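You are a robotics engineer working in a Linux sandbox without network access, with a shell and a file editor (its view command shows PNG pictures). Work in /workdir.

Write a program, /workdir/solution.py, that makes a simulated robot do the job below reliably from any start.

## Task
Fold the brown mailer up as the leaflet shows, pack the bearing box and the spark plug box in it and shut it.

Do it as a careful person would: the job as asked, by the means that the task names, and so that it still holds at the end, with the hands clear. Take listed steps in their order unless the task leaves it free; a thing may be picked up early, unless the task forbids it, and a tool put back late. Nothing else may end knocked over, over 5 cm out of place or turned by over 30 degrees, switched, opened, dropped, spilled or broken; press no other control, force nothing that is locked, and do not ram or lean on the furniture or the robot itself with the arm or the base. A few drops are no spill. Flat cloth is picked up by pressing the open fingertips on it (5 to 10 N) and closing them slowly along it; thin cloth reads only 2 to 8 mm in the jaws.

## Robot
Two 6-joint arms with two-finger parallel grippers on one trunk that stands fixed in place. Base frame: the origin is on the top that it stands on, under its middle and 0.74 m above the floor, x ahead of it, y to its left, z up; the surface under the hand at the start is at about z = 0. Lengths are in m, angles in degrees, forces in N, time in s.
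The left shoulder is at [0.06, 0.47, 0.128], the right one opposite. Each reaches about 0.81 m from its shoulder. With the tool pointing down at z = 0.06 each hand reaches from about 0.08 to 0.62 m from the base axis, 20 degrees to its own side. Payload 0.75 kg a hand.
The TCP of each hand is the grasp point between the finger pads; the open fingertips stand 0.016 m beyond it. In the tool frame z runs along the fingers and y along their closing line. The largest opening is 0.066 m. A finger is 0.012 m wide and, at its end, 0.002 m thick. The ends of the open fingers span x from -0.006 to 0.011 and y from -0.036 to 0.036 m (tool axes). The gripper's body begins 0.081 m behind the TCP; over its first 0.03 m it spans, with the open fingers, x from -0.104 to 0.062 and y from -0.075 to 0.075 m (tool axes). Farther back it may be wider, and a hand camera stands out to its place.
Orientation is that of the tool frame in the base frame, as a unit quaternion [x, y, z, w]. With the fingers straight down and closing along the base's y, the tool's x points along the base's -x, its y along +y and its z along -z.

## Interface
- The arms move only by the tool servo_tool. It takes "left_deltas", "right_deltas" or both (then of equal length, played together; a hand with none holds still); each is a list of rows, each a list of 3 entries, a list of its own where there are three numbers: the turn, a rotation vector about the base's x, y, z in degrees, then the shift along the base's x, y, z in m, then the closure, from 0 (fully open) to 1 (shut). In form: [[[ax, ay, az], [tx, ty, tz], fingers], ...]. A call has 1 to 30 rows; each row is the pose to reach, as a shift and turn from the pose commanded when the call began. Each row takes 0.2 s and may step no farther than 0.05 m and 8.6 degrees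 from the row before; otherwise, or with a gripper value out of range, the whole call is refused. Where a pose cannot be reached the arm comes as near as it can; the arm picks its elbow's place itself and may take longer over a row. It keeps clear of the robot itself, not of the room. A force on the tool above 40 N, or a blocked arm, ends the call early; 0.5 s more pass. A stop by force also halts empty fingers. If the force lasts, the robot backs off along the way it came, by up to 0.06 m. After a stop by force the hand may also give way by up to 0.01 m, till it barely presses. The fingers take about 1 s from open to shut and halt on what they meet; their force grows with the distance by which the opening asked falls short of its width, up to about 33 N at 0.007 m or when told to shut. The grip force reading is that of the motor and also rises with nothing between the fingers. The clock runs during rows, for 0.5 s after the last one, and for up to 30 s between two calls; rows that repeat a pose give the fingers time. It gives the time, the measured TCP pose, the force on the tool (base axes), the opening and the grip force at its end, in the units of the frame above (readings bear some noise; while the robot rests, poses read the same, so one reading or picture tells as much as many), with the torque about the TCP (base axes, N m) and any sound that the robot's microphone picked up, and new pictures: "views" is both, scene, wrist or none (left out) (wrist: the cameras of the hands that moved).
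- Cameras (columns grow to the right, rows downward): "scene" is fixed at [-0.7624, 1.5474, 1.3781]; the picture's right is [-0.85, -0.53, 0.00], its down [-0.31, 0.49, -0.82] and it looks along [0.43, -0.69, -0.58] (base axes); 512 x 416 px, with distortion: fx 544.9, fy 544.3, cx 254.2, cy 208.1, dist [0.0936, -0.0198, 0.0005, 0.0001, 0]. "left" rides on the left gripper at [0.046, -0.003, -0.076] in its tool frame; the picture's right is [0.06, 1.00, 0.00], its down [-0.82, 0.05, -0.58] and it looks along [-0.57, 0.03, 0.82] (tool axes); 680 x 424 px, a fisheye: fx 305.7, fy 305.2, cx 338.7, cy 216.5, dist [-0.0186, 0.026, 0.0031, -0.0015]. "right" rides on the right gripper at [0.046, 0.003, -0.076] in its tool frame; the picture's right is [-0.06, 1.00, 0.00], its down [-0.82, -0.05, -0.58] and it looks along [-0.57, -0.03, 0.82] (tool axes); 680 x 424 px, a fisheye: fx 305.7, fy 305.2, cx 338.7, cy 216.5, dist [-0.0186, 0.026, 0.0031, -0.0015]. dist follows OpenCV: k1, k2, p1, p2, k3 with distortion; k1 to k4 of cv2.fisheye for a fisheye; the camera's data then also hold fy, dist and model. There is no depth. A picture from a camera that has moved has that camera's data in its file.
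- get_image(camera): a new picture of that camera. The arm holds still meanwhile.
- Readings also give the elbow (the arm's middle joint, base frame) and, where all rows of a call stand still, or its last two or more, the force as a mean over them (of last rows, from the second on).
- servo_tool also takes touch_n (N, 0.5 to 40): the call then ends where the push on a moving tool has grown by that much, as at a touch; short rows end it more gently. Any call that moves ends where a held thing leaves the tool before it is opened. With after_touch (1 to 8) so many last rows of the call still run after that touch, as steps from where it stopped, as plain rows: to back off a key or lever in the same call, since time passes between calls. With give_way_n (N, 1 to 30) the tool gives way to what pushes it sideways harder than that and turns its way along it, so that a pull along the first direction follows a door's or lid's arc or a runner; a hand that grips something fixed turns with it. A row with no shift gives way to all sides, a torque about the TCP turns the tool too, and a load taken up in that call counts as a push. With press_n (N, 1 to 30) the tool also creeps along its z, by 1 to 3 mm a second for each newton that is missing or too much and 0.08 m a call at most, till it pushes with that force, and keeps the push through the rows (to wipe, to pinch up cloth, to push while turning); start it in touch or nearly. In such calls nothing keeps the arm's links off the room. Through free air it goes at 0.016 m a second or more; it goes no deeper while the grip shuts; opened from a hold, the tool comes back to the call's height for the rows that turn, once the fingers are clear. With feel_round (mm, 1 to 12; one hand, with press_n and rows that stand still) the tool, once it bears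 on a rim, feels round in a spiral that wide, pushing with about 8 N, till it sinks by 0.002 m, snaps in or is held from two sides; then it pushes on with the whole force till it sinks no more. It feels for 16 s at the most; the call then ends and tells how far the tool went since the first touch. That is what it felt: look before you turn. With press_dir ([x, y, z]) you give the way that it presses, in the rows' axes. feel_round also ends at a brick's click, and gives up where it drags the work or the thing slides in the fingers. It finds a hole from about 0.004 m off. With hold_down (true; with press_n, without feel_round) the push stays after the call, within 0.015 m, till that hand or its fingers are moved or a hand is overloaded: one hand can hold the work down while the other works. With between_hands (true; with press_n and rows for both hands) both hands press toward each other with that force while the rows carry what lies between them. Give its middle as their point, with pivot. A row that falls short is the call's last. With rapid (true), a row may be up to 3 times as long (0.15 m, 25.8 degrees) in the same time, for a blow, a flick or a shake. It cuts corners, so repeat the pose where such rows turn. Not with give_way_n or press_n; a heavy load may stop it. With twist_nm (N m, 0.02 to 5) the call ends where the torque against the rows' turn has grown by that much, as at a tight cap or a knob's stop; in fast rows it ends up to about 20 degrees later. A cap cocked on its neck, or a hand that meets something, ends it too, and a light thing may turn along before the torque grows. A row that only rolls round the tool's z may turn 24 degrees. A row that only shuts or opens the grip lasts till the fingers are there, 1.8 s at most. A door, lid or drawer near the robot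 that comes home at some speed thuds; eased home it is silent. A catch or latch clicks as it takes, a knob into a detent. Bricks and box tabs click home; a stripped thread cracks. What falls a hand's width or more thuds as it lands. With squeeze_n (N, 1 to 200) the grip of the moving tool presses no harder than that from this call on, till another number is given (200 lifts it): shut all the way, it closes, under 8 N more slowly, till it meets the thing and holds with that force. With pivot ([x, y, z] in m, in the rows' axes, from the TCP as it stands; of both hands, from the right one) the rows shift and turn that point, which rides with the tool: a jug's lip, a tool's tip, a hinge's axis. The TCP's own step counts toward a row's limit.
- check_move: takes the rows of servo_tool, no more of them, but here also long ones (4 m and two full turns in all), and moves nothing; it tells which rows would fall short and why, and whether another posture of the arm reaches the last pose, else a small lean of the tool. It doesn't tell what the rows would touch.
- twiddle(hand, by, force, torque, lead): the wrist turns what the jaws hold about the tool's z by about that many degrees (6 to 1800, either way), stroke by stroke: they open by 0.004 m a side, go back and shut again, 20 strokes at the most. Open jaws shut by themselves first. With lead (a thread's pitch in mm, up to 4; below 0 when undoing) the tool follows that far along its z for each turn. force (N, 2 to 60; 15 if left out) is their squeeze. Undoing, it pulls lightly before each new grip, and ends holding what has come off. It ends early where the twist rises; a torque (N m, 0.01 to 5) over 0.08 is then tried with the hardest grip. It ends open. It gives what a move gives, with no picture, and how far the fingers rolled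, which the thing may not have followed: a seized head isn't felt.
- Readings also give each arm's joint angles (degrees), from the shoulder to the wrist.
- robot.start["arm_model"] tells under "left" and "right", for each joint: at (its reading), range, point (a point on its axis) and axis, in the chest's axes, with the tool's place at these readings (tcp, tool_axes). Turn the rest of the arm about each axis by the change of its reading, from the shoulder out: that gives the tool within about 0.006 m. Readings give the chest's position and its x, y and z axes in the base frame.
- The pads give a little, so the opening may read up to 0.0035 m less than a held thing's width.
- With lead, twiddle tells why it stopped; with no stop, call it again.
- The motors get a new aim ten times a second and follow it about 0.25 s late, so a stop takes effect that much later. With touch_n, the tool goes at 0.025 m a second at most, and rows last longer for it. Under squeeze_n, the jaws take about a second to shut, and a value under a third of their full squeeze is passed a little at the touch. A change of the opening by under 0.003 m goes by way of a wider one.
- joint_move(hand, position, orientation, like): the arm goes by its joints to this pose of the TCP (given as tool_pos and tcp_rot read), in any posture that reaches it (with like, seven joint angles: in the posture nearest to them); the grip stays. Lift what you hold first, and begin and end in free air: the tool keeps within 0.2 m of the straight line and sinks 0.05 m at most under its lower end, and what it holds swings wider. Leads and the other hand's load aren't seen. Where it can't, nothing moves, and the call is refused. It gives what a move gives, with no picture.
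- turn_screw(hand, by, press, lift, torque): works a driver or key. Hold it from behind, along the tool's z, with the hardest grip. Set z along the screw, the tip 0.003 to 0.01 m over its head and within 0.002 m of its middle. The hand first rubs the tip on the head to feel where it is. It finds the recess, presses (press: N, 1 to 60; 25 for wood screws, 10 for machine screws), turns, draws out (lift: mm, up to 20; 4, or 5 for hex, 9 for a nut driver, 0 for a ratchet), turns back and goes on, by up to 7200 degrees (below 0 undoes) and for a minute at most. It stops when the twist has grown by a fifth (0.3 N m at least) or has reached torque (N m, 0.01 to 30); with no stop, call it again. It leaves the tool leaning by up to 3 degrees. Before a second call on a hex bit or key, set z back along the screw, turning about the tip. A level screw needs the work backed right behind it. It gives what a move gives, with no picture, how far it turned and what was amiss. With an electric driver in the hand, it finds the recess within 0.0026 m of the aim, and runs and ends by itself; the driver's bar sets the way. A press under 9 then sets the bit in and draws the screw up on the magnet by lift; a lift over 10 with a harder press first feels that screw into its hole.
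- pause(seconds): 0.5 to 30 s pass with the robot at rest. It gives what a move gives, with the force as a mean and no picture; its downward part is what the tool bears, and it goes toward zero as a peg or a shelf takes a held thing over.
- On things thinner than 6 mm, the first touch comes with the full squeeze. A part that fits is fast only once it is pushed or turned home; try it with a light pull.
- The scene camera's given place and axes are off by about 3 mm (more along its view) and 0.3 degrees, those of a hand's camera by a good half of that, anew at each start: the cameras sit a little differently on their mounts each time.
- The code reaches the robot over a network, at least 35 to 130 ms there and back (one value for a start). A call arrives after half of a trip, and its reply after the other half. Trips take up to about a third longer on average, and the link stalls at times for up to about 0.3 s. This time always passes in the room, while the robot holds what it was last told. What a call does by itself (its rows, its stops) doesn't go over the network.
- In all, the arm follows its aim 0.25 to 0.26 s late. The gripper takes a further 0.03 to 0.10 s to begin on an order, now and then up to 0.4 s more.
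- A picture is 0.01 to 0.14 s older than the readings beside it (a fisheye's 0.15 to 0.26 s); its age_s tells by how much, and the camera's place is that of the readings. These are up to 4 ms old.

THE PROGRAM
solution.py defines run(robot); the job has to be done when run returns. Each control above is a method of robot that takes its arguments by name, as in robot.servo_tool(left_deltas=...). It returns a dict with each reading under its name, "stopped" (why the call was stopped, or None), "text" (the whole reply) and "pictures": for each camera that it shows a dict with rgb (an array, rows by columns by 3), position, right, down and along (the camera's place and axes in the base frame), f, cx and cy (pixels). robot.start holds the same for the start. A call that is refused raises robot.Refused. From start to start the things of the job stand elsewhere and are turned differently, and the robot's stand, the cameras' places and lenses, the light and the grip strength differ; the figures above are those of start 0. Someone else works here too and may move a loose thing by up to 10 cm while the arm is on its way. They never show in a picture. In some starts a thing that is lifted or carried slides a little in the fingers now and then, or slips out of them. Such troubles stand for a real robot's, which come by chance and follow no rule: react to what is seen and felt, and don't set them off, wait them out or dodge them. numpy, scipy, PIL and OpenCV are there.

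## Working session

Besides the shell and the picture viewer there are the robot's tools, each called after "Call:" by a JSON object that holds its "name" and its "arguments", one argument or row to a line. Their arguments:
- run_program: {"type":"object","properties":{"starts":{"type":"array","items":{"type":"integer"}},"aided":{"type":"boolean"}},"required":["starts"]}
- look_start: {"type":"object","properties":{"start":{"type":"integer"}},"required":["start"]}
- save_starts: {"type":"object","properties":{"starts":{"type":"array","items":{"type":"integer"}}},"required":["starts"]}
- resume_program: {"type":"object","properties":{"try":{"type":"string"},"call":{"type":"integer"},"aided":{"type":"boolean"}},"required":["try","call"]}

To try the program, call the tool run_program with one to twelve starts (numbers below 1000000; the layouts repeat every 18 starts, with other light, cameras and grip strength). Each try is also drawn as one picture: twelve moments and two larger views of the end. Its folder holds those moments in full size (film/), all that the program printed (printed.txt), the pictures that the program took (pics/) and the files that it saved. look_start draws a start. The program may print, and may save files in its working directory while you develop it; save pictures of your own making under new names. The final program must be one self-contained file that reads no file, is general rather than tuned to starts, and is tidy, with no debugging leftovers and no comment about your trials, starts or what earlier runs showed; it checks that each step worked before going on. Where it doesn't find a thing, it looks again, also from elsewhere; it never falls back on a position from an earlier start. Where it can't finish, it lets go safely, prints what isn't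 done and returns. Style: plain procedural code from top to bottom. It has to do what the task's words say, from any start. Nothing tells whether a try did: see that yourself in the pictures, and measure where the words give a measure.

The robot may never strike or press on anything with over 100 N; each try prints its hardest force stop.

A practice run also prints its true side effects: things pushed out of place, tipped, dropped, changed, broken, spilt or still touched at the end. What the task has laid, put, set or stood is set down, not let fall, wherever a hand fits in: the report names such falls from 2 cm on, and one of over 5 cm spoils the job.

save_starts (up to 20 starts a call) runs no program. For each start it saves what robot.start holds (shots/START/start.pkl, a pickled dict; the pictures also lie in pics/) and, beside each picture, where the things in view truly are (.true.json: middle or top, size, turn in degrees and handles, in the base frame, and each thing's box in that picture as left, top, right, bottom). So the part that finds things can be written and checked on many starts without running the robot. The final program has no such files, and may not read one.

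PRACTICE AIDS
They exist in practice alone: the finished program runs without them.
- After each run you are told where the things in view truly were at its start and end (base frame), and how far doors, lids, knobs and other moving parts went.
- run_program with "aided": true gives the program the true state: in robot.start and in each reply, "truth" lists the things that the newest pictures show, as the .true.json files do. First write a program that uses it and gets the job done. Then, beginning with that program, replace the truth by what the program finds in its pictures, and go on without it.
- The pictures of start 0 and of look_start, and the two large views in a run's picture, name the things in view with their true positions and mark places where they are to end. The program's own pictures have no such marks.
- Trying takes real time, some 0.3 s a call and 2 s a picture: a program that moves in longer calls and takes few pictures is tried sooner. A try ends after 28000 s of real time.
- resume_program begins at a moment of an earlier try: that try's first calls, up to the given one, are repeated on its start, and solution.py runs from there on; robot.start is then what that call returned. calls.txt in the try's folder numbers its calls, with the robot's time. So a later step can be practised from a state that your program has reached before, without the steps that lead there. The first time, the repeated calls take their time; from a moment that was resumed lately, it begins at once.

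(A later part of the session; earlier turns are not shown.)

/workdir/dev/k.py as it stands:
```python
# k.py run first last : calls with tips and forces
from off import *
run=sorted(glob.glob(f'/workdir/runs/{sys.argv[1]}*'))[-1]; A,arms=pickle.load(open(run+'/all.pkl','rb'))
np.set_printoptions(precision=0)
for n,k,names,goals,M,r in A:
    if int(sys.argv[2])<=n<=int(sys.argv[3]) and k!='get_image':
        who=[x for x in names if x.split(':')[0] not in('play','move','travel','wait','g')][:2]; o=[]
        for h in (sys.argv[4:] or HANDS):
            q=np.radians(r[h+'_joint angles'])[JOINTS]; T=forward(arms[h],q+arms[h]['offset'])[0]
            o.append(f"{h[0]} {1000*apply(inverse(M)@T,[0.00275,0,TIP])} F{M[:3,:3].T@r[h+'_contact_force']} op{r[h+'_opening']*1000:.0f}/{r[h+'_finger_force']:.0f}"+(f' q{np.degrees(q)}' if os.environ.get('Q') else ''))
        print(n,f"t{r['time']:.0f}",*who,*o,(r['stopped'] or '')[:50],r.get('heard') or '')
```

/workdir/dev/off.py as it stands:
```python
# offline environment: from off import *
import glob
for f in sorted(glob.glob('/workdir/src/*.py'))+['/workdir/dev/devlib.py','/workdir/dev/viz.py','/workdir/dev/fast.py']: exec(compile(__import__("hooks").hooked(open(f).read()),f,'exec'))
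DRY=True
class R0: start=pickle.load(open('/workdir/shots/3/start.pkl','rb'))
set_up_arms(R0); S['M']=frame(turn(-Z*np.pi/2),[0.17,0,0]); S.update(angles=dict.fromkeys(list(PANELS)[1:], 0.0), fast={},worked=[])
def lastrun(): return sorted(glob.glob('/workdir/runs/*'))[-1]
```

```bash
cd /workdir; tail -32 runs/102_start96/log.txt; echo; tail -12 runs/102_start98/log.txt; cd dev; Q=1 python3 k.py 102_start96 145 200 | cut -c1-260
```

```text
  slide_blank n=52 t=110 (150,-48,-23) e(4,2,0.2) [2% 286/289] 
  slide_blank n=61 t=134 (130,-19,-74) e(2,5,-0.2) [3% 309/311] 
  slide_blank n=70 t=154 (131,-1,-89) e(-0,5,-0.3) [2% 293/298] 
> fold the back wall start_back_wall ck 70
  slide_blank n=79 t=174 (112,52,-90) e(-1,5,0.2) [3% 292/297] 
    87  stopped in row 5 (left hand): the force on the tool passed its limit at 40 N (the readings are from after the 
!! fold the back wall: stopped in row 5 (left hand): the force on the tool passed its limit at 40 N (the readings are from after the stop); the commanded pose is now the measured one
  carry_out n=97 t=217 (111,55,-90) e(-0,5,-0.2) [3% 295/299] 
> fold the back wall start_back_wall ck 97
  start_back_wall n=123 t=290 (110,56,-90) e(-1,5,-0.4) [3% 271/278] bw=25 lid=22
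> fold the front wall raise_front_wall ck 123
  slide_blank n=132 t=312 (200,53,-90) e(-1,4,-0.6) [2% 298/303] bw=22
  raise_front_wall n=157 t=392 (201,52,-90) e(0,5,0.1) [2% 327/333] fw=87 lid=18? tf=4? lfe=-12 rfe=-13
> fold the back wall raise_back_wall ck 157
  slide_blank n=166 t=413 (209,68,-90) e(-0,5,0.0) [2% 332/335] tf=0?
  raise_back_wall n=184 t=479 (209,69,-90) e(-1,5,0.2) [2% 344/359] fw=70 bw=32? lid=82/86 tf=-4/-8 lfe=-10 rfe=-10 rbe=-3?
> fold the back wall raise_back_wall ck 184
    192  stopped in row 7 (left hand): the force on the tool passed its limit at 40 N (the readings are from after the 
!! fold the back wall: stopped in row 7 (left hand): the force on the tool passed its limit at 40 N (the readings are from after the stop); the commanded pose is now the measured one
  carry_out n=202 t=525 (223,55,-96) e(-1,5,-0.6) [2% 307/323] fw=86 bw=20? rbe=1?
> fold the back wall raise_back_wall ck 202
  slide_blank n=211 t=547 (213,72,-92) e(-0,5,-0.5) [2% 336/347] 
    218  stopped in row 9 (left hand): the force on the tool passed its limit at 40 N (the readings are from after the 
!! fold the back wall: stopped in row 9 (left hand): the force on the tool passed its limit at 40 N (the readings are from after the stop); the commanded pose is now the measured one
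  carry_out n=228 t=593 (251,69,-105) e(-1,5,-0.1) [2% 343/348] tf=-3 rfe=-13
> fold the back wall raise_back_wall ck 228
  slide_blank n=237 t=617 (218,75,-94) e(-1,4,0.3) [2% 328/342] bw=15? lid=83
    245  stopped in row 16 (left hand): the force on the tool passed its limit at 40 N (the readings are from after the
!! fold the back wall: stopped in row 16 (left hand): the force on the tool passed its limit at 40 N (the readings are from after the stop); the commanded pose is now the measured one
  carry_out n=255 t=665 (287,50,-120) e(-3,3,0.0) [2% 313/324] bw=12? lid=86? tf=-0 rbe=3
!! Stopped: could not fold the back wall. Not done: folding the mailer up, packing the bearing box, packing the spark plug box, shutting the lid.
END 261 real 810 cpu 20

    carry_out(f"fold the {flap}", lambda: S["angles"][flap] >= least, step, *arguments)
  File "solution.py", line 1894, in carry_out
    _carry_out(what,done,logged,*a)
  File "solution.py", line 1758, in carry_out
    step(*arguments)
  File "solution.py", line 1893, in logged
    n=S['robot']._calls; checkpoint(str(n)); log('>',what,step.__name__,'ck',n); step(*a)
  File "solution.py", line 1886, in fold_ear
    def fold_ear(*a): raise RuntimeError('enough')
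RuntimeError: enough

END 186 real 585 cpu 12
145 t349 hold_down:1028 raise_front_wall:1262 l [-66. -75.  23.] F[ 3. -1. -2.] op66/0 q[ 101.   16.  117.  -42.   65. -144.] r [-22.  25.  16.] F[-5.  3.  3.] op0/23 q[  64.   41.   70.   30.   62. -137.]  
146 t351 settle:303 hold_down:1029 l [-66. -75.  23.] F[ 2. -1. -3.] op66/0 q[ 101.   16.  117.  -42.   65. -144.] r [-22.  25.  15.] F[ 7. -4. -0.] op0/23 q[  64.   41.   70.   30.   62. -137.]  
147 t354 hold_down:1030 raise_front_wall:1262 l [-66. -75.  23.] F[ 1. -1. -4.] op66/0 q[ 101.   16.  117.  -42.   65. -144.] r [-26.  23.   5.] F[ 6. -2. 20.] op0/24 q[  64.   42.   71.   31.   60. -138.]  
148 t359 raise_front_wall:1263 logged:1893 l [-67. -11.  36.] F[ -6. -12.  13.] op30/0 q[  90.   13.  118.  -44.   61. -152.] r [-26.  22.   4.] F[ 0.  1. 22.] op0/24 q[  64.   42.   71.   31.   60. -138.]  
149 t372 raise_front_wall:1264 logged:1893 l [-67. -10.  35.] F[-6. -7. 10.] op30/0 q[  90.   13.  118.  -44.   61. -152.] r [-25.  23.   4.] F[ 0.  1. 22.] op0/23 q[  64.   42.   71.   31.   60. -138.]  
150 t374 raise_front_wall:1265 logged:1893 l [-65. -59.  55.] F[-8.  2. -2.] op40/0 q[  98.   12.  116.  -41.   68. -149.] r [-25.  23.   4.] F[-1.  1. 21.] op0/24 q[  64.   42.   71.   31.   60. -138.]  
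151 t376 raise_front_wall:1266 logged:1893 l [ -67. -104.  106.] F[-4.  1. -5.] op40/0 q[ 105.    8.  110.  -36.   80. -152.] r [-25.  23.   4.] F[-1.  2. 22.] op0/23 q[  64.   42.   71.   31.   60. -138.]  
152 t378 let_go:1043 raise_front_wall:1267 l [ -66. -104.  107.] F[-4.  0. -4.] op40/0 q[ 105.    8.  110.  -36.   80. -152.] r [-24.  21.   6.] F[ 7. -3. -5.] op0/23 q[  64.   42.   70.   30.   61. -136.]  
153 t380 let_go:1044 raise_front_wall:1267 l [ -66. -104.  107.] F[-2.  0. -3.] op40/0 q[ 105.    8.  110.  -36.   80. -152.] r [12. 53. 92.] F[-2.  3. -4.] op0/24 q[  59.   33.   69.   29.   73. -136.]  
154 t386 take_pictures:870 look:883 l [-107.  -53.  139.] F[ 4. -1. -6.] op66/0 q[ 86.  -2. 108. -16.  81. -73.] r [219. -37. 195.] F[-2.  1. -2.] op66/0 q[ 70. -17. 113.   2.  70. -10.]  
155 t392 take_pictures:870 look:883 l [-129.  -32.  179.] F[5. 0. 2.] op66/0 q[ 69. -10. 108.   1.  82.  -6.] r [219. -37. 195.] F[-3.  1.  0.] op66/0 q[ 70. -17. 113.   2.  70. -10.]  
158 t398 slide_blank:1152 place:1167 l [-175.    0.   60.] F[-1.  0. -3.] op0/26 q[  55.  -13.  136.   10.   50. -141.] r [176.  -1.  61.] F[ 5. -4. -2.] op0/23 q[  65.    2.  119.    7.   49. -127.]  
159 t400 go:1150 slide_blank:1153 l [-177.   -1.   12.] F[-1. -4. -1.] op0/26 q[  55.   -6.  140.   12.   38. -144.] r [177.  -0.  11.] F[ 2. -3.  1.] op0/24 q[  65.    8.  123.    8.   40. -129.]  
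160 t402 go:1150 slide_blank:1154 l [-179.   -1.    3.] F[-4. -0. 15.] op0/26 q[  54.   -5.  141.   13.   37. -145.] r [179.  -1.   3.] F[12. -4.  9.] op0/24 q[  65.    9.  123.    8.   38. -129.]  
161 t404 go:1150 slide_blank:1155 l [-196.    7.    3.] F[-1. -4.  4.] op0/26 q[  50.   -6.  143.   14.   37. -150.] r [159.   8.   3.] F[12. -4.  6.] op0/24 q[  65.   12.  118.    8.   40. -129.]  
162 t406 go:1150 slide_blank:1156 l [-194.   10.   16.] F[2. 1. 0.] op0/26 q[  50.   -8.  142.   13.   40. -150.] r [157.  10.  13.] F[-3.  1. -2.] op0/23 q[  65.   11.  117.    8.   42. -128.]  
163 t407 go:1150 slide_blank:1157 l [-194.   11.   60.] F[ 6.  2. -2.] op0/26 q[  50.  -15.  137.   11.   51. -146.] r [159.   9.  58.] F[-0.  1. -4.] op0/24 q[  65.    6.  114.    7.   50. -127.]  
164 t413 take_pictures:870 look:883 l [-117.  -40.  176.] F[-1.  1. -1.] op66/0 q[ 68. -10. 108.   1.  84.  -2.] r [235. -45. 195.] F[-3.  2.  1.] op66/0 q[ 70. -18. 113.   2.  69.  -9.]  
167 t418 hold_down:1027 hold_flat_side:1038 l [-119.  -38.  176.] F[-0.  1. -1.] op66/0 q[ 68. -10. 108.   1.  84.  -2.] r [220.  -0.  79.] F[-0.  1.  1.] op66/0 q[ 49. -12. 142.  65.  30. -92.]  
168 t420 hold_down:1028 hold_flat_side:1038 l [-119.  -38.  176.] F[ 0.  1. -1.] op66/0 q[ 68. -10. 108.   1.  84.  -2.] r [157.  -0.  16.] F[ 2. -3.  3.] op66/0 q[  58.    8.  136.   96.   22. -119.]  
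169 t421 settle:303 hold_down:1029 l [-119.  -38.  176.] F[-0.  1. -0.] op66/0 q[ 68. -10. 108.   1.  84.  -2.] r [158.  -2.  13.] F[ 3. -1. -2.] op66/0 q[  58.    8.  136.   97.   22. -121.]  
170 t422 settle:303 hold_down:1029 l [-119.  -38.  176.] F[-0.  1. -0.] op66/0 q[ 68. -10. 108.   1.  84.  -2.] r [157.  -0.  14.] F[ 2. -0. -0.] op66/0 q[  58.    8.  136.   98.   22. -121.]  
171 t425 hold_down:1030 hold_flat_side:1038 l [-119.  -38.  176.] F[ 0.  0. -0.] op66/0 q[ 68. -10. 108.   1.  84.  -2.] r [152.   0.   7.] F[-2. -1. 17.] op66/0 q[  58.   10.  136.  102.   22. -125.]  
172 t431 raise_back_wall:1289 logged:1893 l [-112.  227.  112.] F[ -3. -10.  -1.] op0/24 q[  25.   36.   62.   29.  101. -155.] r [152.   0.   6.] F[-3. -2. 18.] op66/0 q[  58.   10.  136.  102.   22. -125.]  
173 t433 raise_back_wall:1290 logged:1893 l [-98. 206.  64.] F[ 6. 10.  2.] op0/25 q[  28.   36.   72.   29.   92. -158.] r [152.   0.   6.] F[-2. -1. 18.] op66/0 q[  58.   10.  136.  102.   22. -125.]  
174 t439 raise_back_wall:1291 logged:1893 l [-87.  54. 128.] F[ 9. 14. -0.] op0/25 q[  40.    9.  101.   32.   84. -149.] r [152.   1.   6.] F[-1. -1. 17.] op66/0 q[  58.   10.  136.  102.   22. -125.]  
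175 t445 raise_back_wall:1291 logged:1893 l [ 3. -1. 33.] F[-3. -7. 11.] op0/25 q[  54.   28.   92.   35.   76. -140.] r [152.   0.   6.] F[ 2. -3. 21.] op66/0 q[  58.   10.  136.  101.   22. -124.]  
176 t458 raise_back_wall:1293 logged:1893 l [ 2.  0. 32.] F[-2. -4. 10.] op0/24 q[  54.   28.   92.   35.   76. -140.] r [152.   0.   6.] F[ 3. -3. 21.] op66/0 q[  58.   10.  136.  101.   22. -124.]  
177 t461 raise_back_wall:1294 logged:1893 l [ 1. 81. 52.] F[7. 6. 3.] op0/24 q[  47.   34.   77.   31.   86. -140.] r [152.   0.   6.] F[ 2. -2. 21.] op66/0 q[  58.   10.  136.  101.   22. -124.]  
178 t463 raise_back_wall:1295 logged:1893 l [-13. 118. 109.] F[-1. -0.  1.] op0/24 q[  43.   34.   65.   30.   99. -137.] r [152.   0.   6.] F[ 2. -2. 20.] op66/0 q[  58.   10.  136.  101.   22. -124.]  
179 t468 step_away:1065 raise_back_wall:1296 l [-171.  117.  167.] F[-4. -6. -4.] op0/24 q[  27.   14.   87.   25.  105. -152.] r [152.   1.   7.] F[ 2. -2. 21.] op66/0 q[  58.   10.  136.  101.   22. -124.]  
180 t471 let_go:1043 raise_back_wall:1297 l [-171.  118.  168.] F[-1. -3. -4.] op0/24 q[  27.   14.   86.   25.  105. -152.] r [149.   1.  12.] F[-7.  6. -3.] op66/0 q[  58.   10.  135.  100.   22. -123.]  
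181 t473 let_go:1044 raise_back_wall:1297 l [-171.  118.  168.] F[-1. -2. -3.] op0/25 q[  27.   14.   86.   25.  105. -152.] r [219.  -0.  87.] F[-4.  2. -2.] op66/0 q[ 49. -12. 142.  64.  31. -91.]  
182 t479 take_pictures:870 look:883 l [-119.  -39.  176.] F[ 2.  2. -0.] op66/0 q[ 69. -10. 108.   0.  83.  -2.] r [232. -43. 196.] F[-4.  2.  1.] op66/0 q[ 70. -18. 113.   2.  69. -10.]  
185 t484 hold_down:1027 hold_flat_side:1038 l [-118.  -39.  176.] F[3. 2. 1.] op66/0 q[ 69. -10. 108.   0.  83.  -2.] r [219.  -0.  80.] F[-0.  1. -1.] op66/0 q[ 49. -11. 142.  66.  31. -93.]  
186 t486 hold_down:1028 hold_flat_side:1038 l [-118.  -39.  176.] F[4. 1. 1.] op66/0 q[ 69. -10. 108.   0.  83.  -2.] r [158.   0.  14.] F[ 3. -1. -1.] op66/0 q[  57.    8.  136.   96.   23. -119.]  
187 t487 settle:303 hold_down:1029 l [-118.  -39.  176.] F[3. 1. 1.] op66/0 q[ 69. -10. 108.   0.  83.  -2.] r [157.   0.  14.] F[-2. -0.  1.] op66/0 q[  58.    8.  136.   98.   23. -122.]  
188 t490 hold_down:1030 hold_flat_side:1038 l [-117.  -39.  176.] F[2. 1. 1.] op66/0 q[ 69. -10. 108.   0.  83.  -2.] r [151.   1.   6.] F[ 1. -0. 22.] op66/0 q[  58.   10.  135.  103.   22. -126.]  
189 t496 raise_back_wall:1289 logged:1893 l [-112.  128.  148.] F[2. 2. 1.] op0/25 q[  31.   16.   87.   30.   94. -153.] r [151.   2.   7.] F[-0. -0. 22.] op66/0 q[  58.   10.  135.  103.   22. -126.]  
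190 t498 raise_back_wall:1290 logged:1893 l [-97. 107. 108.] F[-2. -4. -2.] op0/25 q[  34.   16.   95.   31.   85. -154.] r [152.   1.   7.] F[-0.  1. 22.] op66/0 q[  58.   10.  136.  103.   22. -126.]  
191 t503 raise_back_wall:1291 logged:1893 l [-77.  51. 118.] F[-13.  -9.  -1.] op0/25 q[  42.   12.   98.   32.   84. -146.] r [152.   1.   7.] F[-0.  0. 21.] op66/0 q[  58.   10.  136.  103.   22. -126.]  
192 t505 raise_back_wall:1291 logged:1893 l [-66.  52.  97.] F[2. 5. 3.] op0/0 q[  44.   19.   93.   29.   88. -144.] r [153.   3.   7.] F[ 3. -2.  2.] op66/0 q[  58.   10.  136.  102.   22. -125.] stopped in row 7 (left hand): the force on the too 
193 t507 take_up_again:214 raise_back_wall:1291 l [-66.  51.  97.] F[3. 4. 1.] op0/0 q[  44.   19.   93.   29.   88. -144.] r [153.   2.   7.] F[ 4.  0. 16.] op66/0 q[  58.   10.  136.  102.   22. -125.]  
194 t509 withdraw:1075 carry_out:1761 l [-64.  50. 103.] F[6. 7. 2.] op0/0 q[  44.   18.   93.   30.   88. -143.] r [152.   2.   7.] F[ 5. -1. 16.] op66/0 q[  58.   10.  135.  102.   22. -125.]  
195 t510 withdraw:1076 carry_out:1761 l [-65.  51. 104.] F[-5. -3. -0.] op24/0 q[  44.   18.   92.   30.   88. -143.] r [153.   3.   7.] F[ 5. -1. 22.] op66/0 q[  58.   10.  136.  102.   22. -126.]  
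196 t513 withdraw:1077 carry_out:1761 l [-82. 108. 196.] F[-5. -7. -3.] op25/0 q[  37.   21.   71.   28.  108. -140.] r [152.   3.   7.] F[ 3. -0. 19.] op66/0 q[  58.   10.  136.  103.   22. -126.]  
197 t515 withdraw:1075 carry_out:1761 l [-82. 108. 196.] F[-4. -5. -3.] op25/0 q[  37.   21.   71.   28.  108. -139.] r [152.   4.  11.] F[-0. -0. -3.] op66/0 q[  58.   10.  136.  102.   22. -125.]  
198 t516 withdraw:1076 carry_out:1761 l [-82. 108. 196.] F[-3. -5. -2.] op25/0 q[  37.   21.   71.   28.  108. -139.] r [153.   2.  10.] F[-1.  0. -3.] op66/0 q[  58.   10.  136.  101.   22. -124.]  
199 t519 withdraw:1077 carry_out:1761 l [-83. 108. 196.] F[-3. -3. -2.] op25/0 q[  37.   21.   71.   28.  108. -139.] r [228.  -1.  88.] F[-1. -2. -1.] op66/0 q[ 48. -14. 143.  63.  32. -90.]  
200 t525 take_pictures:870 look:883 l [-117.  -38.  175.] F[ 4.  1. -0.] op66/0 q[ 69.  -9. 107.   0.  83.  -2.] r [232. -44. 197.] F[-2. -0. -0.] op66/0 q[ 70. -18. 113.   3.  69. -10.]  
```

```bash
cd /workdir/dev; Q=1 python3 k.py 102_start98 170 190 | cut -c1-260
```

```text
171 t432 hold_down:1027 hold_flat_side:1038 l [-122.  -45.  178.] F[-0.  1.  0.] op66/0 q[ 71. -10. 108.  -4.  83.  -2.] r [220.  -1.  77.] F[-2. -1. -2.] op66/0 q[ 50. -10. 142.  61.  32. -93.]  
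172 t435 hold_down:1028 hold_flat_side:1038 l [-122.  -45.  178.] F[-0.  1. -1.] op66/0 q[ 71. -10. 108.  -4.  83.  -2.] r [156.   0.  15.] F[-4.  1.  0.] op66/0 q[  58.    9.  135.   93.   24. -121.]  
173 t438 hold_down:1030 hold_flat_side:1038 l [-122.  -46.  178.] F[1. 0. 0.] op66/0 q[ 71. -10. 108.  -4.  83.  -2.] r [151.   1.   8.] F[ 1.  2. 23.] op66/0 q[  59.   11.  135.   98.   24. -126.]  
174 t444 raise_back_wall:1289 logged:1893 l [-113.  230.  111.] F[3. 6. 3.] op0/24 q[  27.   38.   59.   24.  102. -156.] r [150.   1.   8.] F[-2.  3. 20.] op66/0 q[  59.   11.  135.   99.   24. -127.]  
175 t446 raise_back_wall:1290 logged:1893 l [-98. 208.  61.] F[ 6. 11.  0.] op0/24 q[  29.   38.   69.   25.   92. -159.] r [150.   1.   8.] F[-2.  3. 20.] op66/0 q[  59.   11.  135.   99.   24. -127.]  
176 t452 raise_back_wall:1291 logged:1893 l [-83.  53. 127.] F[-7. -6. -0.] op0/25 q[  42.   12.   98.   27.   84. -150.] r [151.   0.   8.] F[-3.  2. 20.] op66/0 q[  59.   11.  135.   99.   24. -127.]  
177 t458 raise_back_wall:1291 logged:1893 l [-1. 18. 34.] F[-1.  8. 10.] op0/24 q[  54.   29.   90.   29.   76. -141.] r [151.   0.   8.] F[-2.  1. 21.] op66/0 q[  59.   11.  135.   99.   24. -127.]  
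178 t470 raise_back_wall:1293 logged:1893 l [-1. 14. 31.] F[2. 9. 9.] op0/24 q[  54.   29.   91.   29.   76. -141.] r [151.   0.   8.] F[-2.  2. 20.] op66/0 q[  59.   11.  135.   99.   24. -127.]  
179 t474 raise_back_wall:1294 logged:1893 l [-0. 81. 50.] F[-5. -4. -0.] op0/24 q[  48.   36.   75.   26.   87. -141.] r [151.   0.   8.] F[-1.  1. 21.] op66/0 q[  59.   11.  135.   99.   24. -127.]  
180 t476 raise_back_wall:1295 logged:1893 l [-12. 119. 110.] F[-7. -9. -2.] op0/24 q[  44.   36.   63.   25.   99. -138.] r [151.   0.   8.] F[-1.  1. 20.] op66/0 q[  59.   11.  135.   99.   24. -127.]  
181 t481 step_away:1065 raise_back_wall:1296 l [-169.  118.  166.] F[ 2.  2. -3.] op0/24 q[  29.   16.   85.   20.  105. -153.] r [151.   0.   8.] F[-1.  1. 20.] op66/0 q[  59.   11.  135.   99.   24. -127.]  
182 t484 let_go:1043 raise_back_wall:1297 l [-169.  118.  167.] F[ 2.  2. -2.] op0/25 q[  29.   16.   85.   20.  105. -153.] r [150.   1.  12.] F[-4.  4. -2.] op66/0 q[  59.   10.  134.   95.   23. -123.]  
183 t486 let_go:1044 raise_back_wall:1297 l [-169.  118.  167.] F[ 2.  3. -1.] op0/25 q[  29.   16.   85.   20.  105. -153.] r [219.  -1.  85.] F[-1. -2. -4.] op66/0 q[ 50. -11. 141.  61.  33. -92.]  
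184 t492 take_pictures:870 look:883 l [-121.  -46.  177.] F[6. 3. 0.] op66/0 q[ 71. -10. 108.  -4.  83.  -2.] r [230. -44. 194.] F[-0. -1. -2.] op66/0 q[ 71. -16. 113.  -2.  70. -10.]  
```

View /workdir/runs/102_start96/film.png

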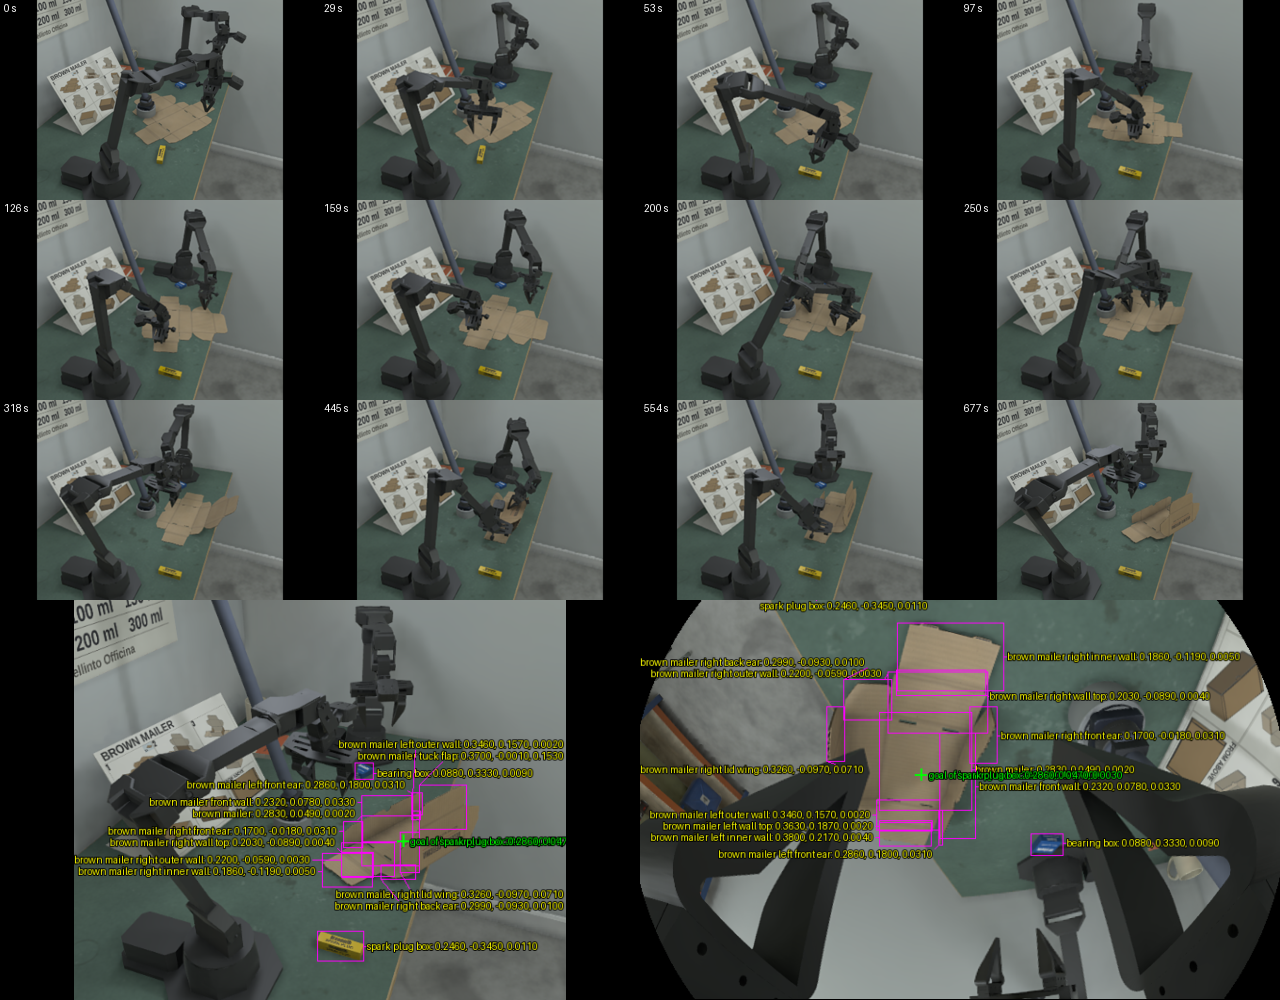

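```bash
cd /workdir; cat dev/spy.py; for f in $(ls -d runs/0[6-9]*/log.txt runs/1*/log.txt); do a=$(grep -h "^  start_back_wall" $f | sed 's/.*\] //' | tr '\n' '|'); b=$(grep -h "^  raise_back_wall" $f | sed 's/.*\] //' | grep -o "\(bw\|lid\)=[-0-9/?]*" | tr '\n' ' '); [ -n "$a$b" ] && echo "$(dirname $f | cut -c6-) $a => $b"; done
```

```text
# truth after each move of chosen steps
SPY={'catch_side':'wall','pinch_side':'wall','lock_side':'wall','press_tabs_home':'wall','roll_side':'wall','raise_side':'wall','raise_front_wall':'lid','prise_lid':'lid','erect_back_wall':'lid','shut_lid':'lid','put_back':'lid','bend_wing':'lid','flatten_wing':'lid','bend_tuck':'lid','turn_flap':'lid'}
_move=move
def move(hand,*a,**k):
    _move(hand,*a,**k); fr=sys._getframe(1); name=fr.f_code.co_name; I=lambda v:' '.join('%d'%round(x) for x in v)
    if DRY: return
    r=S['reply']; F=lambda h:I(S['M'][:3,:3].T@r[h+'_contact_force'])
    if name in SPY and TRUTH and not(len(a)==1 and not isinstance(a[0],tuple) and k.get('step',1)>0.011 and 'opening' not in k):
        side=fr.f_locals.get('hand',hand); S['robot'].get_image(camera=hand); A=true_angles(); t=TRUTH['brown mailer']
        tip=1000*apply(inverse(S['M'])@where(hand),[0.00275,0,TIP]); rel=1000*apply(inverse(S['M']),t['centre'])
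        ks=[side+' outer wall',side+' wall top',side+' inner wall',side+' front ear',side+' back ear','front wall','back wall','lid'] if SPY[name]=='wall' else ['lid','tuck flap','left lid wing','right lid wing','front wall','back wall']
        log(f"      .{name[:7]} {hand[0]}{S['robot']._calls} [{I(A.get(n,0) for n in ks)}] tip {I(tip)} F {F(hand)} op {r[hand+'_opening']*1000:.0f}/{r[hand+'_finger_force']:.0f} M {I(rel)} t{t['tilt']}")
068_start0 bw=33 lid=10| => bw=87? lid=9 
068_start2 bw=32| => bw=88? lid=1/15 
068_start3 bw=33? lid=13| => bw=87? 
068_start4 bw=36| => 
068_start5 bw=33| => bw=87? 
068_start7 bw=35 lid=10 tf=-4?| => bw=87? 
068_start8 bw=34 lid=8| => bw=88? 
068_start9 bw=31| => bw=88? 
071_start0 |lid=13?|bw=30 lid=18| => 
071_start1 lid=11?|bw=32? lid=16| => 
071_start10 ||bw=36 lid=5| => 
071_start11 lid=7?|bw=32 lid=12| => 
071_start13 lid=9?|bw=33 lid=14 tf=-4?| => 
071_start2 lid=11? tf=-3?|bw=31 lid=16| => 
071_start3 lid=12?|bw=31? lid=16| => 
071_start5 lid=12? tf=-4?|bw=31 lid=16| => 
071_start6 lid=9?|bw=32 lid=14| => 
071_start9 lid=8?|bw=32 lid=15| => 
072_start0 lid=18?|bw=25 lid=24| => 
072_start12 |bw=37?| => 
072_start14 |bw=38| => 
072_start15 |bw=37| => 
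072_start16 |bw=37 tf=4?| => 
072_start17 |bw=36| => 
072_start3 |bw=37?| => 
072_start4 |bw=36| => 
072_start7 lid=15?|bw=28? lid=21| => 
072_start8 |bw=37 tf=-4?| => 
074_start0 bw=32 lid=12| => bw=88? 
074_start12 lid=12?|bw=30? lid=16| => bw=88? 
074_start17 bw=30 lid=16 tf=-4?| => bw=88? 
074_start3 bw=34? lid=11 tf=3?| => bw=87? 
075_start22 bw=31 lid=15| => bw=88? 
075_start23 bw=31 lid=13| => bw=88? 
075_start24 bw=32 lid=14| => bw=88? 
075_start25 bw=32? lid=14 tf=-5?| => bw=88? 
075_start26 bw=33? lid=14| => bw=88? 
075_start28 bw=33? lid=14 tf=-3?| => bw=87? 
075_start29 bw=30 lid=14| => bw=88? 
075_start31 bw=32 lid=14| => bw=88? 
075_start32 bw=35 lid=11| => bw=88? 
080_start36 bw=33 lid=13| => bw=88? 
080_start37 bw=32? lid=15| => bw=88? 
080_start38 bw=34 lid=7| => bw=87? 
080_start40 bw=32 lid=12| => bw=88? 
080_start42 bw=31 lid=13| => bw=87? 
080_start43 bw=31 lid=15| => bw=88? 
080_start45 bw=32 lid=12 tf=5?| => bw=88? 
080_start47 bw=35 tf=-4?| => bw=86? 
080_start49 bw=32? lid=14| => bw=89? 
080_start51 bw=33 lid=12| => bw=88 
080_start52 bw=32 lid=13 tf=-4?| => bw=88? 
080_start53 bw=32 lid=13| => bw=88? 
084_start56 bw=33 lid=12| => bw=88? 
084_start58 bw=32 lid=14| => bw=88? 
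084_start59 bw=32 lid=11| => bw=87? 
084_start64 bw=33? lid=13 tf=-3?| => bw=88? 
084_start66 bw=32? lid=11 tf=5?| => bw=88? 
096_start2031 bw=32? lid=13| => bw=88? 
096_start5022 bw=31 lid=14| => bw=87? 
102_start96 bw=25 lid=22| => bw=32? lid=82/86 
102_start98 bw=34 lid=8| => bw=87? 
```

```bash
cd /workdir/dev; Q=1 python3 k.py 102_start96 79 122 | cut -c1-235; echo; grep -n "start_back_wall" ../runs/102_start98/log.txt; Q=1 python3 k.py 102_start98 100 125 | grep -v "slide_bl\|take_pic" | cut -c1-235
```

```text
80 t180 hold_down:1027 start_back_wall:1221 l [-23. -30.  90.] F[-1.  1. -3.] op0/24 q[101.   4. 115. -36.  56. 124.] r [219.  31. 195.] F[-1.  0. -1.] op66/0 q[ 71. -17. 113.   7.  72. -29.]  
81 t182 hold_down:1028 start_back_wall:1221 l [ 6.  7. 16.] F[ 1. -1.  2.] op0/23 q[ 95.  16. 116. -43.  43. 129.] r [219.  31. 195.] F[-0.  1. -1.] op66/0 q[ 71. -17. 113.   7.  72. -29.]  
82 t184 settle:303 hold_down:1029 l [ 5.  8. 14.] F[-5.  0. -0.] op0/24 q[ 95.  16. 116. -44.  43. 129.] r [219.  31. 195.] F[-2.  0. -1.] op66/0 q[ 71. -17. 113.   7.  72. -29.]  
83 t186 hold_down:1030 start_back_wall:1221 l [ 8. 12.  5.] F[-2. -2. 23.] op0/23 q[ 94.  17. 116. -45.  41. 130.] r [218.  30. 195.] F[-0.  0. -1.] op66/0 q[ 71. -17. 113.   7.  72. -29.]  
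84 t190 prise_lid:1211 start_back_wall:1229 l [ 9. 12.  6.] F[-2. -2. 21.] op0/24 q[ 94.  17. 116. -45.  41. 130.] r [ 90. 194.  73.] F[ 2. -1.  0.] op60/0 q[ 58.  32.  70.   5.  80. -11.]  
85 t192 prise_lid:1212 start_back_wall:1229 l [ 8. 12.  5.] F[-0. -2. 21.] op0/23 q[ 94.  17. 116. -45.  41. 130.] r [ 90. 194.  11.] F[ 1. -1.  2.] op60/0 q[ 58.  36.  76.   5.  70. -12.]  
86 t196 prise_lid:1214 start_back_wall:1229 l [ 8. 12.  5.] F[-1. -2. 21.] op0/24 q[ 94.  17. 116. -45.  41. 130.] r [ 89. 187.   2.] F[ 4. 12.  3.] op62/6 q[ 59.  36.  77.   5.  69. -12.]  
87 t197 prise_lid:1215 start_back_wall:1229 l [10. 11.  7.] F[ 1. -0.  1.] op0/0 q[ 94.  17. 116. -45.  41. 131.] r [ 88. 187.   8.] F[-8.  4.  4.] op60/0 q[ 60.  36.  76.   4.  70. -11.] stopped in row 5 (left hand): the force on the 
88 t199 take_up_again:214 prise_lid:1215 l [ 8. 11.  6.] F[-2. -1. 13.] op0/0 q[ 94.  17. 116. -45.  41. 131.] r [ 89. 187.   8.] F[-6.  3.  2.] op60/0 q[ 60.  36.  76.   4.  70. -11.]  
89 t200 withdraw:1075 carry_out:1761 l [ 8. 11.  6.] F[-1. -1. 13.] op0/0 q[ 94.  17. 116. -45.  41. 131.] r [ 89. 187.   9.] F[-4.  2. -2.] op60/0 q[ 60.  36.  76.   4.  70. -11.]  
90 t202 withdraw:1076 carry_out:1761 l [ 8. 11.  6.] F[-0. -1. 13.] op0/0 q[ 94.  17. 116. -45.  41. 131.] r [ 89. 187.   9.] F[-6.  4. -2.] op66/0 q[ 60.  36.  76.   4.  70. -11.]  
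91 t205 withdraw:1077 carry_out:1761 l [ 8. 11.  6.] F[-1. -1. 13.] op0/0 q[ 94.  17. 116. -45.  41. 131.] r [ 89. 193. 114.] F[-6.  4. -1.] op66/0 q[ 59.  32.  63.   3.  89. -10.]  
92 t206 withdraw:1075 carry_out:1761 l [ 8. 11. 10.] F[ 6. -2. -3.] op0/0 q[ 94.  17. 116. -45.  42. 130.] r [ 89. 192. 115.] F[ 1. -2. -5.] op66/0 q[ 59.  32.  63.   3.  89. -10.]  
93 t208 withdraw:1076 carry_out:1761 l [ 9. 11. 11.] F[-3.  1. -0.] op25/0 q[ 94.  17. 116. -45.  42. 130.] r [ 89. 192. 116.] F[-0. -1. -4.] op66/0 q[ 59.  32.  62.   3.  89. -10.]  
94 t211 withdraw:1077 carry_out:1761 l [-25. -37. 101.] F[ 6. -1. -1.] op25/0 q[103.   3. 115. -35.  58. 123.] r [ 89. 192. 116.] F[-1.  1. -3.] op66/0 q[ 59.  32.  62.   3.  89. -10.]  
95 t217 take_pictures:870 look:883 l [-128.   31.  177.] F[9. 3. 4.] op66/0 q[ 73. -11. 108.   2.  83. -30.] r [218.  32. 194.] F[-2.  2. -0.] op66/0 q[ 70. -17. 113.   7.  72. -29.]  
98 t224 hold_down:1027 start_back_wall:1221 l [-22. -30.  91.] F[-5.  2. -2.] op0/26 q[102.   3. 116. -36.  56. 124.] r [222.  34. 194.] F[-1.  1.  0.] op66/0 q[ 70. -17. 113.   7.  72. -29.]  
99 t226 hold_down:1028 start_back_wall:1221 l [ 5.  7. 14.] F[ 2. -1.  1.] op0/26 q[ 95.  15. 117. -44.  42. 130.] r [222.  34. 194.] F[-1.  0. -1.] op66/0 q[ 70. -18. 113.   7.  72. -29.]  
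100 t228 settle:303 hold_down:1029 l [ 5.  8. 14.] F[ 2. -1.  0.] op0/26 q[ 95.  15. 117. -44.  42. 130.] r [222.  34. 194.] F[-2.  1. -1.] op66/0 q[ 70. -18. 113.   7.  72. -29.]  
101 t230 hold_down:1030 start_back_wall:1221 l [ 8. 12.  5.] F[-2.  0. 16.] op0/25 q[ 94.  17. 117. -46.  41. 131.] r [222.  34. 194.] F[-1.  0. -0.] op66/0 q[ 70. -18. 113.   7.  72. -29.]  
102 t234 prise_lid:1211 start_back_wall:1229 l [ 8. 12.  6.] F[-1. -1. 16.] op0/26 q[ 94.  17. 117. -46.  41. 131.] r [ 91. 196.  74.] F[-3.  2.  3.] op60/0 q[ 58.  32.  70.   5.  80. -11.]  
103 t236 prise_lid:1212 start_back_wall:1229 l [ 8. 12.  6.] F[-1.  0. 16.] op0/26 q[ 94.  17. 117. -46.  41. 131.] r [ 92. 195.  13.] F[ 2. -2.  0.] op60/0 q[ 58.  36.  76.   5.  70. -12.]  
104 t237 settle:303 prise_lid:1213 l [ 8. 12.  6.] F[-1. -1. 16.] op0/25 q[ 94.  17. 117. -46.  41. 131.] r [ 91. 196.  12.] F[ 5. -3.  0.] op60/0 q[ 58.  36.  76.   5.  70. -12.]  
105 t238 settle:303 prise_lid:1213 l [ 8. 12.  6.] F[ 0. -1. 16.] op0/26 q[ 94.  17. 117. -46.  41. 131.] r [ 90. 196.  12.] F[-5.  3.  2.] op60/0 q[ 58.  36.  76.   5.  70. -12.]  
106 t242 prise_lid:1214 start_back_wall:1229 l [ 8. 12.  6.] F[-0. -1. 17.] op0/26 q[ 94.  17. 117. -45.  41. 131.] r [ 89. 187.   2.] F[13.  5.  1.] op62/5 q[ 60.  36.  77.   5.  69. -11.]  
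107 t246 prise_lid:1215 start_back_wall:1229 l [ 7. 11.  6.] F[-1. -2. 17.] op0/26 q[ 94.  17. 117. -45.  41. 130.] r [ 89. 156.  74.] F[ 8.  6. -5.] op61/4 q[67. 29. 75. -6. 78. -0.]  
108 t250 prise_lid:1215 start_back_wall:1229 l [ 7. 11.  6.] F[-0. -3. 17.] op0/25 q[ 94.  17. 117. -45.  41. 130.] r [ 94. 154. 117.] F[-7.  4. -0.] op60/0 q[ 69.  25.  73. -10.  83.   2.]  
109 t252 lay_finger:1197 start_back_wall:1230 l [ 7. 11.  6.] F[-1. -2. 17.] op0/25 q[ 94.  17. 117. -45.  41. 130.] r [ 96. 211.  95.] F[ 17. -17.  -4.] op64/0 q[ 45.  44.  54.  36. 101. -24.]  
110 t254 lay_finger:1198 start_back_wall:1230 l [ 7. 11.  6.] F[-1. -2. 17.] op0/26 q[ 94.  17. 117. -45.  41. 130.] r [ 96. 211.  32.] F[ 14. -15.  -1.] op64/0 q[ 44.  48.  59.  35.  93. -28.]  
111 t256 lay_finger:1200 start_back_wall:1230 l [ 7. 11.  6.] F[-1. -2. 17.] op0/26 q[ 94.  17. 117. -45.  41. 130.] r [ 94. 207.  26.] F[-4.  3.  1.] op64/0 q[ 45.  48.  60.  35.  92. -29.]  
112 t258 start_back_wall:1230 logged:1893 l [ 7. 11.  6.] F[ 0. -2. 17.] op0/26 q[ 94.  17. 117. -45.  41. 130.] r [ 85. 176.  22.] F[ 5. -4. -2.] op64/0 q[ 48.  45.  66.  36.  88. -28.]  
113 t262 start_back_wall:1231 logged:1893 l [ 7. 11.  6.] F[-0. -3. 18.] op0/26 q[ 94.  17. 117. -45.  41. 130.] r [ 81. 133. 104.] F[-17.  15.  -4.] op64/0 q[ 52.  35.  69.  38.  92. -21.]  
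114 t266 start_back_wall:1231 logged:1893 l [ 7. 11.  6.] F[ 0. -2. 17.] op0/26 q[ 94.  17. 117. -45.  41. 130.] r [ 82.  58. 150.] F[-6.  7.  0.] op65/3 q[ 59.  23.  79.  39.  89. -15.]  
115 t272 start_back_wall:1232 logged:1893 l [ 7. 11.  6.] F[-0. -2. 18.] op0/26 q[ 94.  17. 117. -45.  41. 130.] r [ 82.  59. 151.] F[-7.  8. -0.] op65/1 q[ 59.  23.  79.  39.  89. -15.]  
116 t276 start_back_wall:1233 logged:1893 l [ 7. 11.  6.] F[-0. -2. 17.] op0/26 q[ 94.  17. 117. -45.  41. 130.] r [ 82. 144. 102.] F[ 5. -6. -0.] op64/0 q[ 51.  35.  68.  37.  92. -22.]  
117 t277 step_away:1065 start_back_wall:1234 l [ 7. 11.  6.] F[ 0. -2. 16.] op0/26 q[ 94.  17. 117. -45.  41. 130.] r [ 94. 181.  91.] F[ 9. -8. -0.] op64/0 q[ 47.  40.  63.  36.  96. -24.]  
118 t279 start_back_wall:1235 logged:1893 l [ 7. 11.  6.] F[-0. -2. 17.] op0/26 q[ 94.  17. 117. -45.  41. 130.] r [ 94. 181. 141.] F[-2.  1. -3.] op64/0 q[ 47.  38.  56.  37. 103. -18.]  
119 t281 let_go:1043 start_back_wall:1236 l [ 6. 13. 10.] F[ 5. -1. -4.] op0/26 q[ 94.  16. 117. -44.  42. 129.] r [ 94. 181. 141.] F[-3.  2. -3.] op64/0 q[ 47.  38.  56.  37. 103. -18.]  
120 t283 let_go:1044 start_back_wall:1236 l [-22. -30.  97.] F[ 1.  1. -3.] op0/26 q[102.   3. 116. -36.  57. 123.] r [ 94. 181. 141.] F[-3.  2. -2.] op64/0 q[ 47.  38.  56.  37. 103. -18.]  
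121 t290 take_pictures:870 look:883 l [-127.   31.  176.] F[ 2.  1. -0.] op66/0 q[ 73. -11. 109.   2.  83. -30.] r [220.  33. 196.] F[-5.  3.  2.] op64/0 q[ 70. -17. 112.   7.  72. -29.]  

16:> fold the back wall start_back_wall ck 95
18:  start_back_wall n=128 t=303 (112,51,-90) e(-1,7,0.6) [3% 274/280] bw=34 lid=8
105 t239 hold_down:1027 start_back_wall:1221 l [-22. -30.  90.] F[-2.  1. -2.] op0/26 q[103.   5. 115. -40.  56. 122.] r [215.  33. 190.] F[-4.  1. -0.] op66/0 q[ 72. -16. 112.   2.  73. -29.]  
106 t241 hold_down:1028 start_back_wall:1221 l [ 6.  8. 15.] F[ 0. -1.  1.] op0/25 q[ 96.  16. 115. -48.  42. 127.] r [215.  33. 190.] F[-3.  1. -0.] op66/0 q[ 72. -16. 112.   2.  73. -29.]  
107 t244 hold_down:1030 start_back_wall:1221 l [ 9. 12.  7.] F[ 4. -2. 18.] op0/25 q[ 96.  18. 115. -50.  40. 129.] r [215.  33. 191.] F[-2.  1.  0.] op66/0 q[ 72. -16. 112.   2.  73. -29.]  
108 t248 prise_lid:1211 start_back_wall:1229 l [ 9. 12.  6.] F[ 1. -2. 18.] op0/25 q[ 96.  18. 115. -50.  40. 128.] r [ 92. 195.  74.] F[ 6. -3. -0.] op60/0 q[ 59.  32.  70.   1.  81. -12.]  
109 t250 prise_lid:1212 start_back_wall:1229 l [ 9. 12.  6.] F[ 1. -2. 18.] op0/25 q[ 96.  18. 115. -50.  40. 128.] r [ 90. 195.  11.] F[-1.  1.  2.] op60/0 q[ 59.  36.  76.   1.  71. -13.]  
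110 t251 settle:303 prise_lid:1213 l [ 9. 12.  6.] F[ 0. -1. 18.] op0/25 q[ 96.  18. 115. -49.  40. 128.] r [ 91. 194.  10.] F[ 6. -5. -1.] op60/0 q[ 59.  36.  76.   1.  71. -13.]  
111 t254 prise_lid:1214 start_back_wall:1229 l [ 9. 12.  6.] F[ 1. -2. 18.] op0/25 q[ 96.  18. 115. -49.  40. 128.] r [ 90. 188.   5.] F[10.  8.  4.] op62/5 q[ 60.  36.  77.   1.  70. -12.]  
112 t258 prise_lid:1215 start_back_wall:1229 l [ 9. 11.  7.] F[ 0. -2. 19.] op0/25 q[ 96.  18. 115. -49.  40. 128.] r [ 81. 143.  72.] F[-4.  2. -6.] op60/0 q[69. 30. 76. -9. 78. -2.]  
113 t262 prise_lid:1215 start_back_wall:1229 l [ 8. 12.  7.] F[ 1. -2. 20.] op0/25 q[ 96.  18. 115. -49.  40. 128.] r [ 94. 155. 116.] F[-7.  2. -2.] op60/0 q[ 70.  26.  74. -14.  84.   1.]  
114 t265 lay_finger:1197 start_back_wall:1230 l [ 8. 12.  7.] F[-0. -2. 20.] op0/25 q[ 96.  18. 115. -49.  40. 128.] r [ 97. 212.  95.] F[-6.  5.  2.] op64/0 q[ 45.  44.  55.  32. 102. -25.]  
115 t267 lay_finger:1198 start_back_wall:1230 l [ 8. 12.  7.] F[ 0. -1. 18.] op0/25 q[ 96.  18. 115. -49.  40. 128.] r [ 97. 212.  32.] F[ 12. -12.  -0.] op64/0 q[ 45.  48.  60.  31.  94. -30.]  
116 t269 lay_finger:1200 start_back_wall:1230 l [ 8. 12.  7.] F[-0. -2. 19.] op0/25 q[ 96.  18. 115. -49.  40. 128.] r [ 95. 207.  25.] F[ 7. -6. -1.] op64/0 q[ 46.  48.  61.  31.  93. -31.]  
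117 t271 start_back_wall:1230 logged:1893 l [ 8. 12.  7.] F[ 0. -2. 19.] op0/26 q[ 96.  18. 115. -49.  40. 128.] r [ 87. 183.  25.] F[-3.  8.  2.] op64/0 q[ 48.  45.  67.  32.  89. -30.]  
118 t275 start_back_wall:1231 logged:1893 l [ 8. 12.  7.] F[ 1. -2. 18.] op0/25 q[ 96.  18. 115. -49.  40. 128.] r [ 82. 134. 104.] F[-16.  15.  -2.] op64/1 q[ 52.  35.  70.  33.  94. -22.]  
119 t279 start_back_wall:1231 logged:1893 l [ 8. 12.  7.] F[ 1. -3. 19.] op0/25 q[ 96.  18. 115. -49.  40. 128.] r [ 82.  60. 149.] F[-2.  4. -0.] op64/1 q[ 60.  24.  79.  35.  91. -16.]  
120 t285 start_back_wall:1232 logged:1893 l [ 8. 12.  7.] F[ 1. -2. 19.] op0/25 q[ 96.  18. 115. -49.  40. 128.] r [ 82.  60. 150.] F[-7.  5. -2.] op64/0 q[ 60.  24.  79.  35.  91. -16.]  
121 t289 start_back_wall:1233 logged:1893 l [ 8. 12.  7.] F[ 0. -2. 18.] op0/25 q[ 96.  18. 115. -49.  40. 128.] r [ 81. 146. 102.] F[-7.  5.  2.] op64/0 q[ 52.  36.  68.  33.  94. -24.]  
122 t291 step_away:1065 start_back_wall:1234 l [ 8. 12.  7.] F[-0. -2. 19.] op0/25 q[ 96.  18. 115. -49.  40. 128.] r [ 94. 181.  90.] F[-5.  4.  2.] op64/0 q[ 48.  40.  64.  32.  96. -26.]  
123 t293 start_back_wall:1235 logged:1893 l [ 8. 12.  7.] F[-0. -2. 19.] op0/26 q[ 96.  18. 115. -49.  40. 128.] r [ 94. 182. 143.] F[-10.   8.   0.] op64/0 q[ 48.  39.  55.  33. 105. -20.]  
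124 t295 let_go:1043 start_back_wall:1236 l [ 6. 13. 10.] F[ 2.  1. -4.] op0/25 q[ 96.  17. 115. -48.  41. 127.] r [ 93. 183. 143.] F[-3.  3. -2.] op64/0 q[ 48.  39.  55.  33. 105. -20.]  
125 t297 let_go:1044 start_back_wall:1236 l [-20. -29.  96.] F[ 3.  0. -2.] op0/26 q[103.   4. 114. -40.  56. 121.] r [ 93. 182. 144.] F[-3.  4. -0.] op64/0 q[ 48.  39.  55.  33. 105. -20.]  
```

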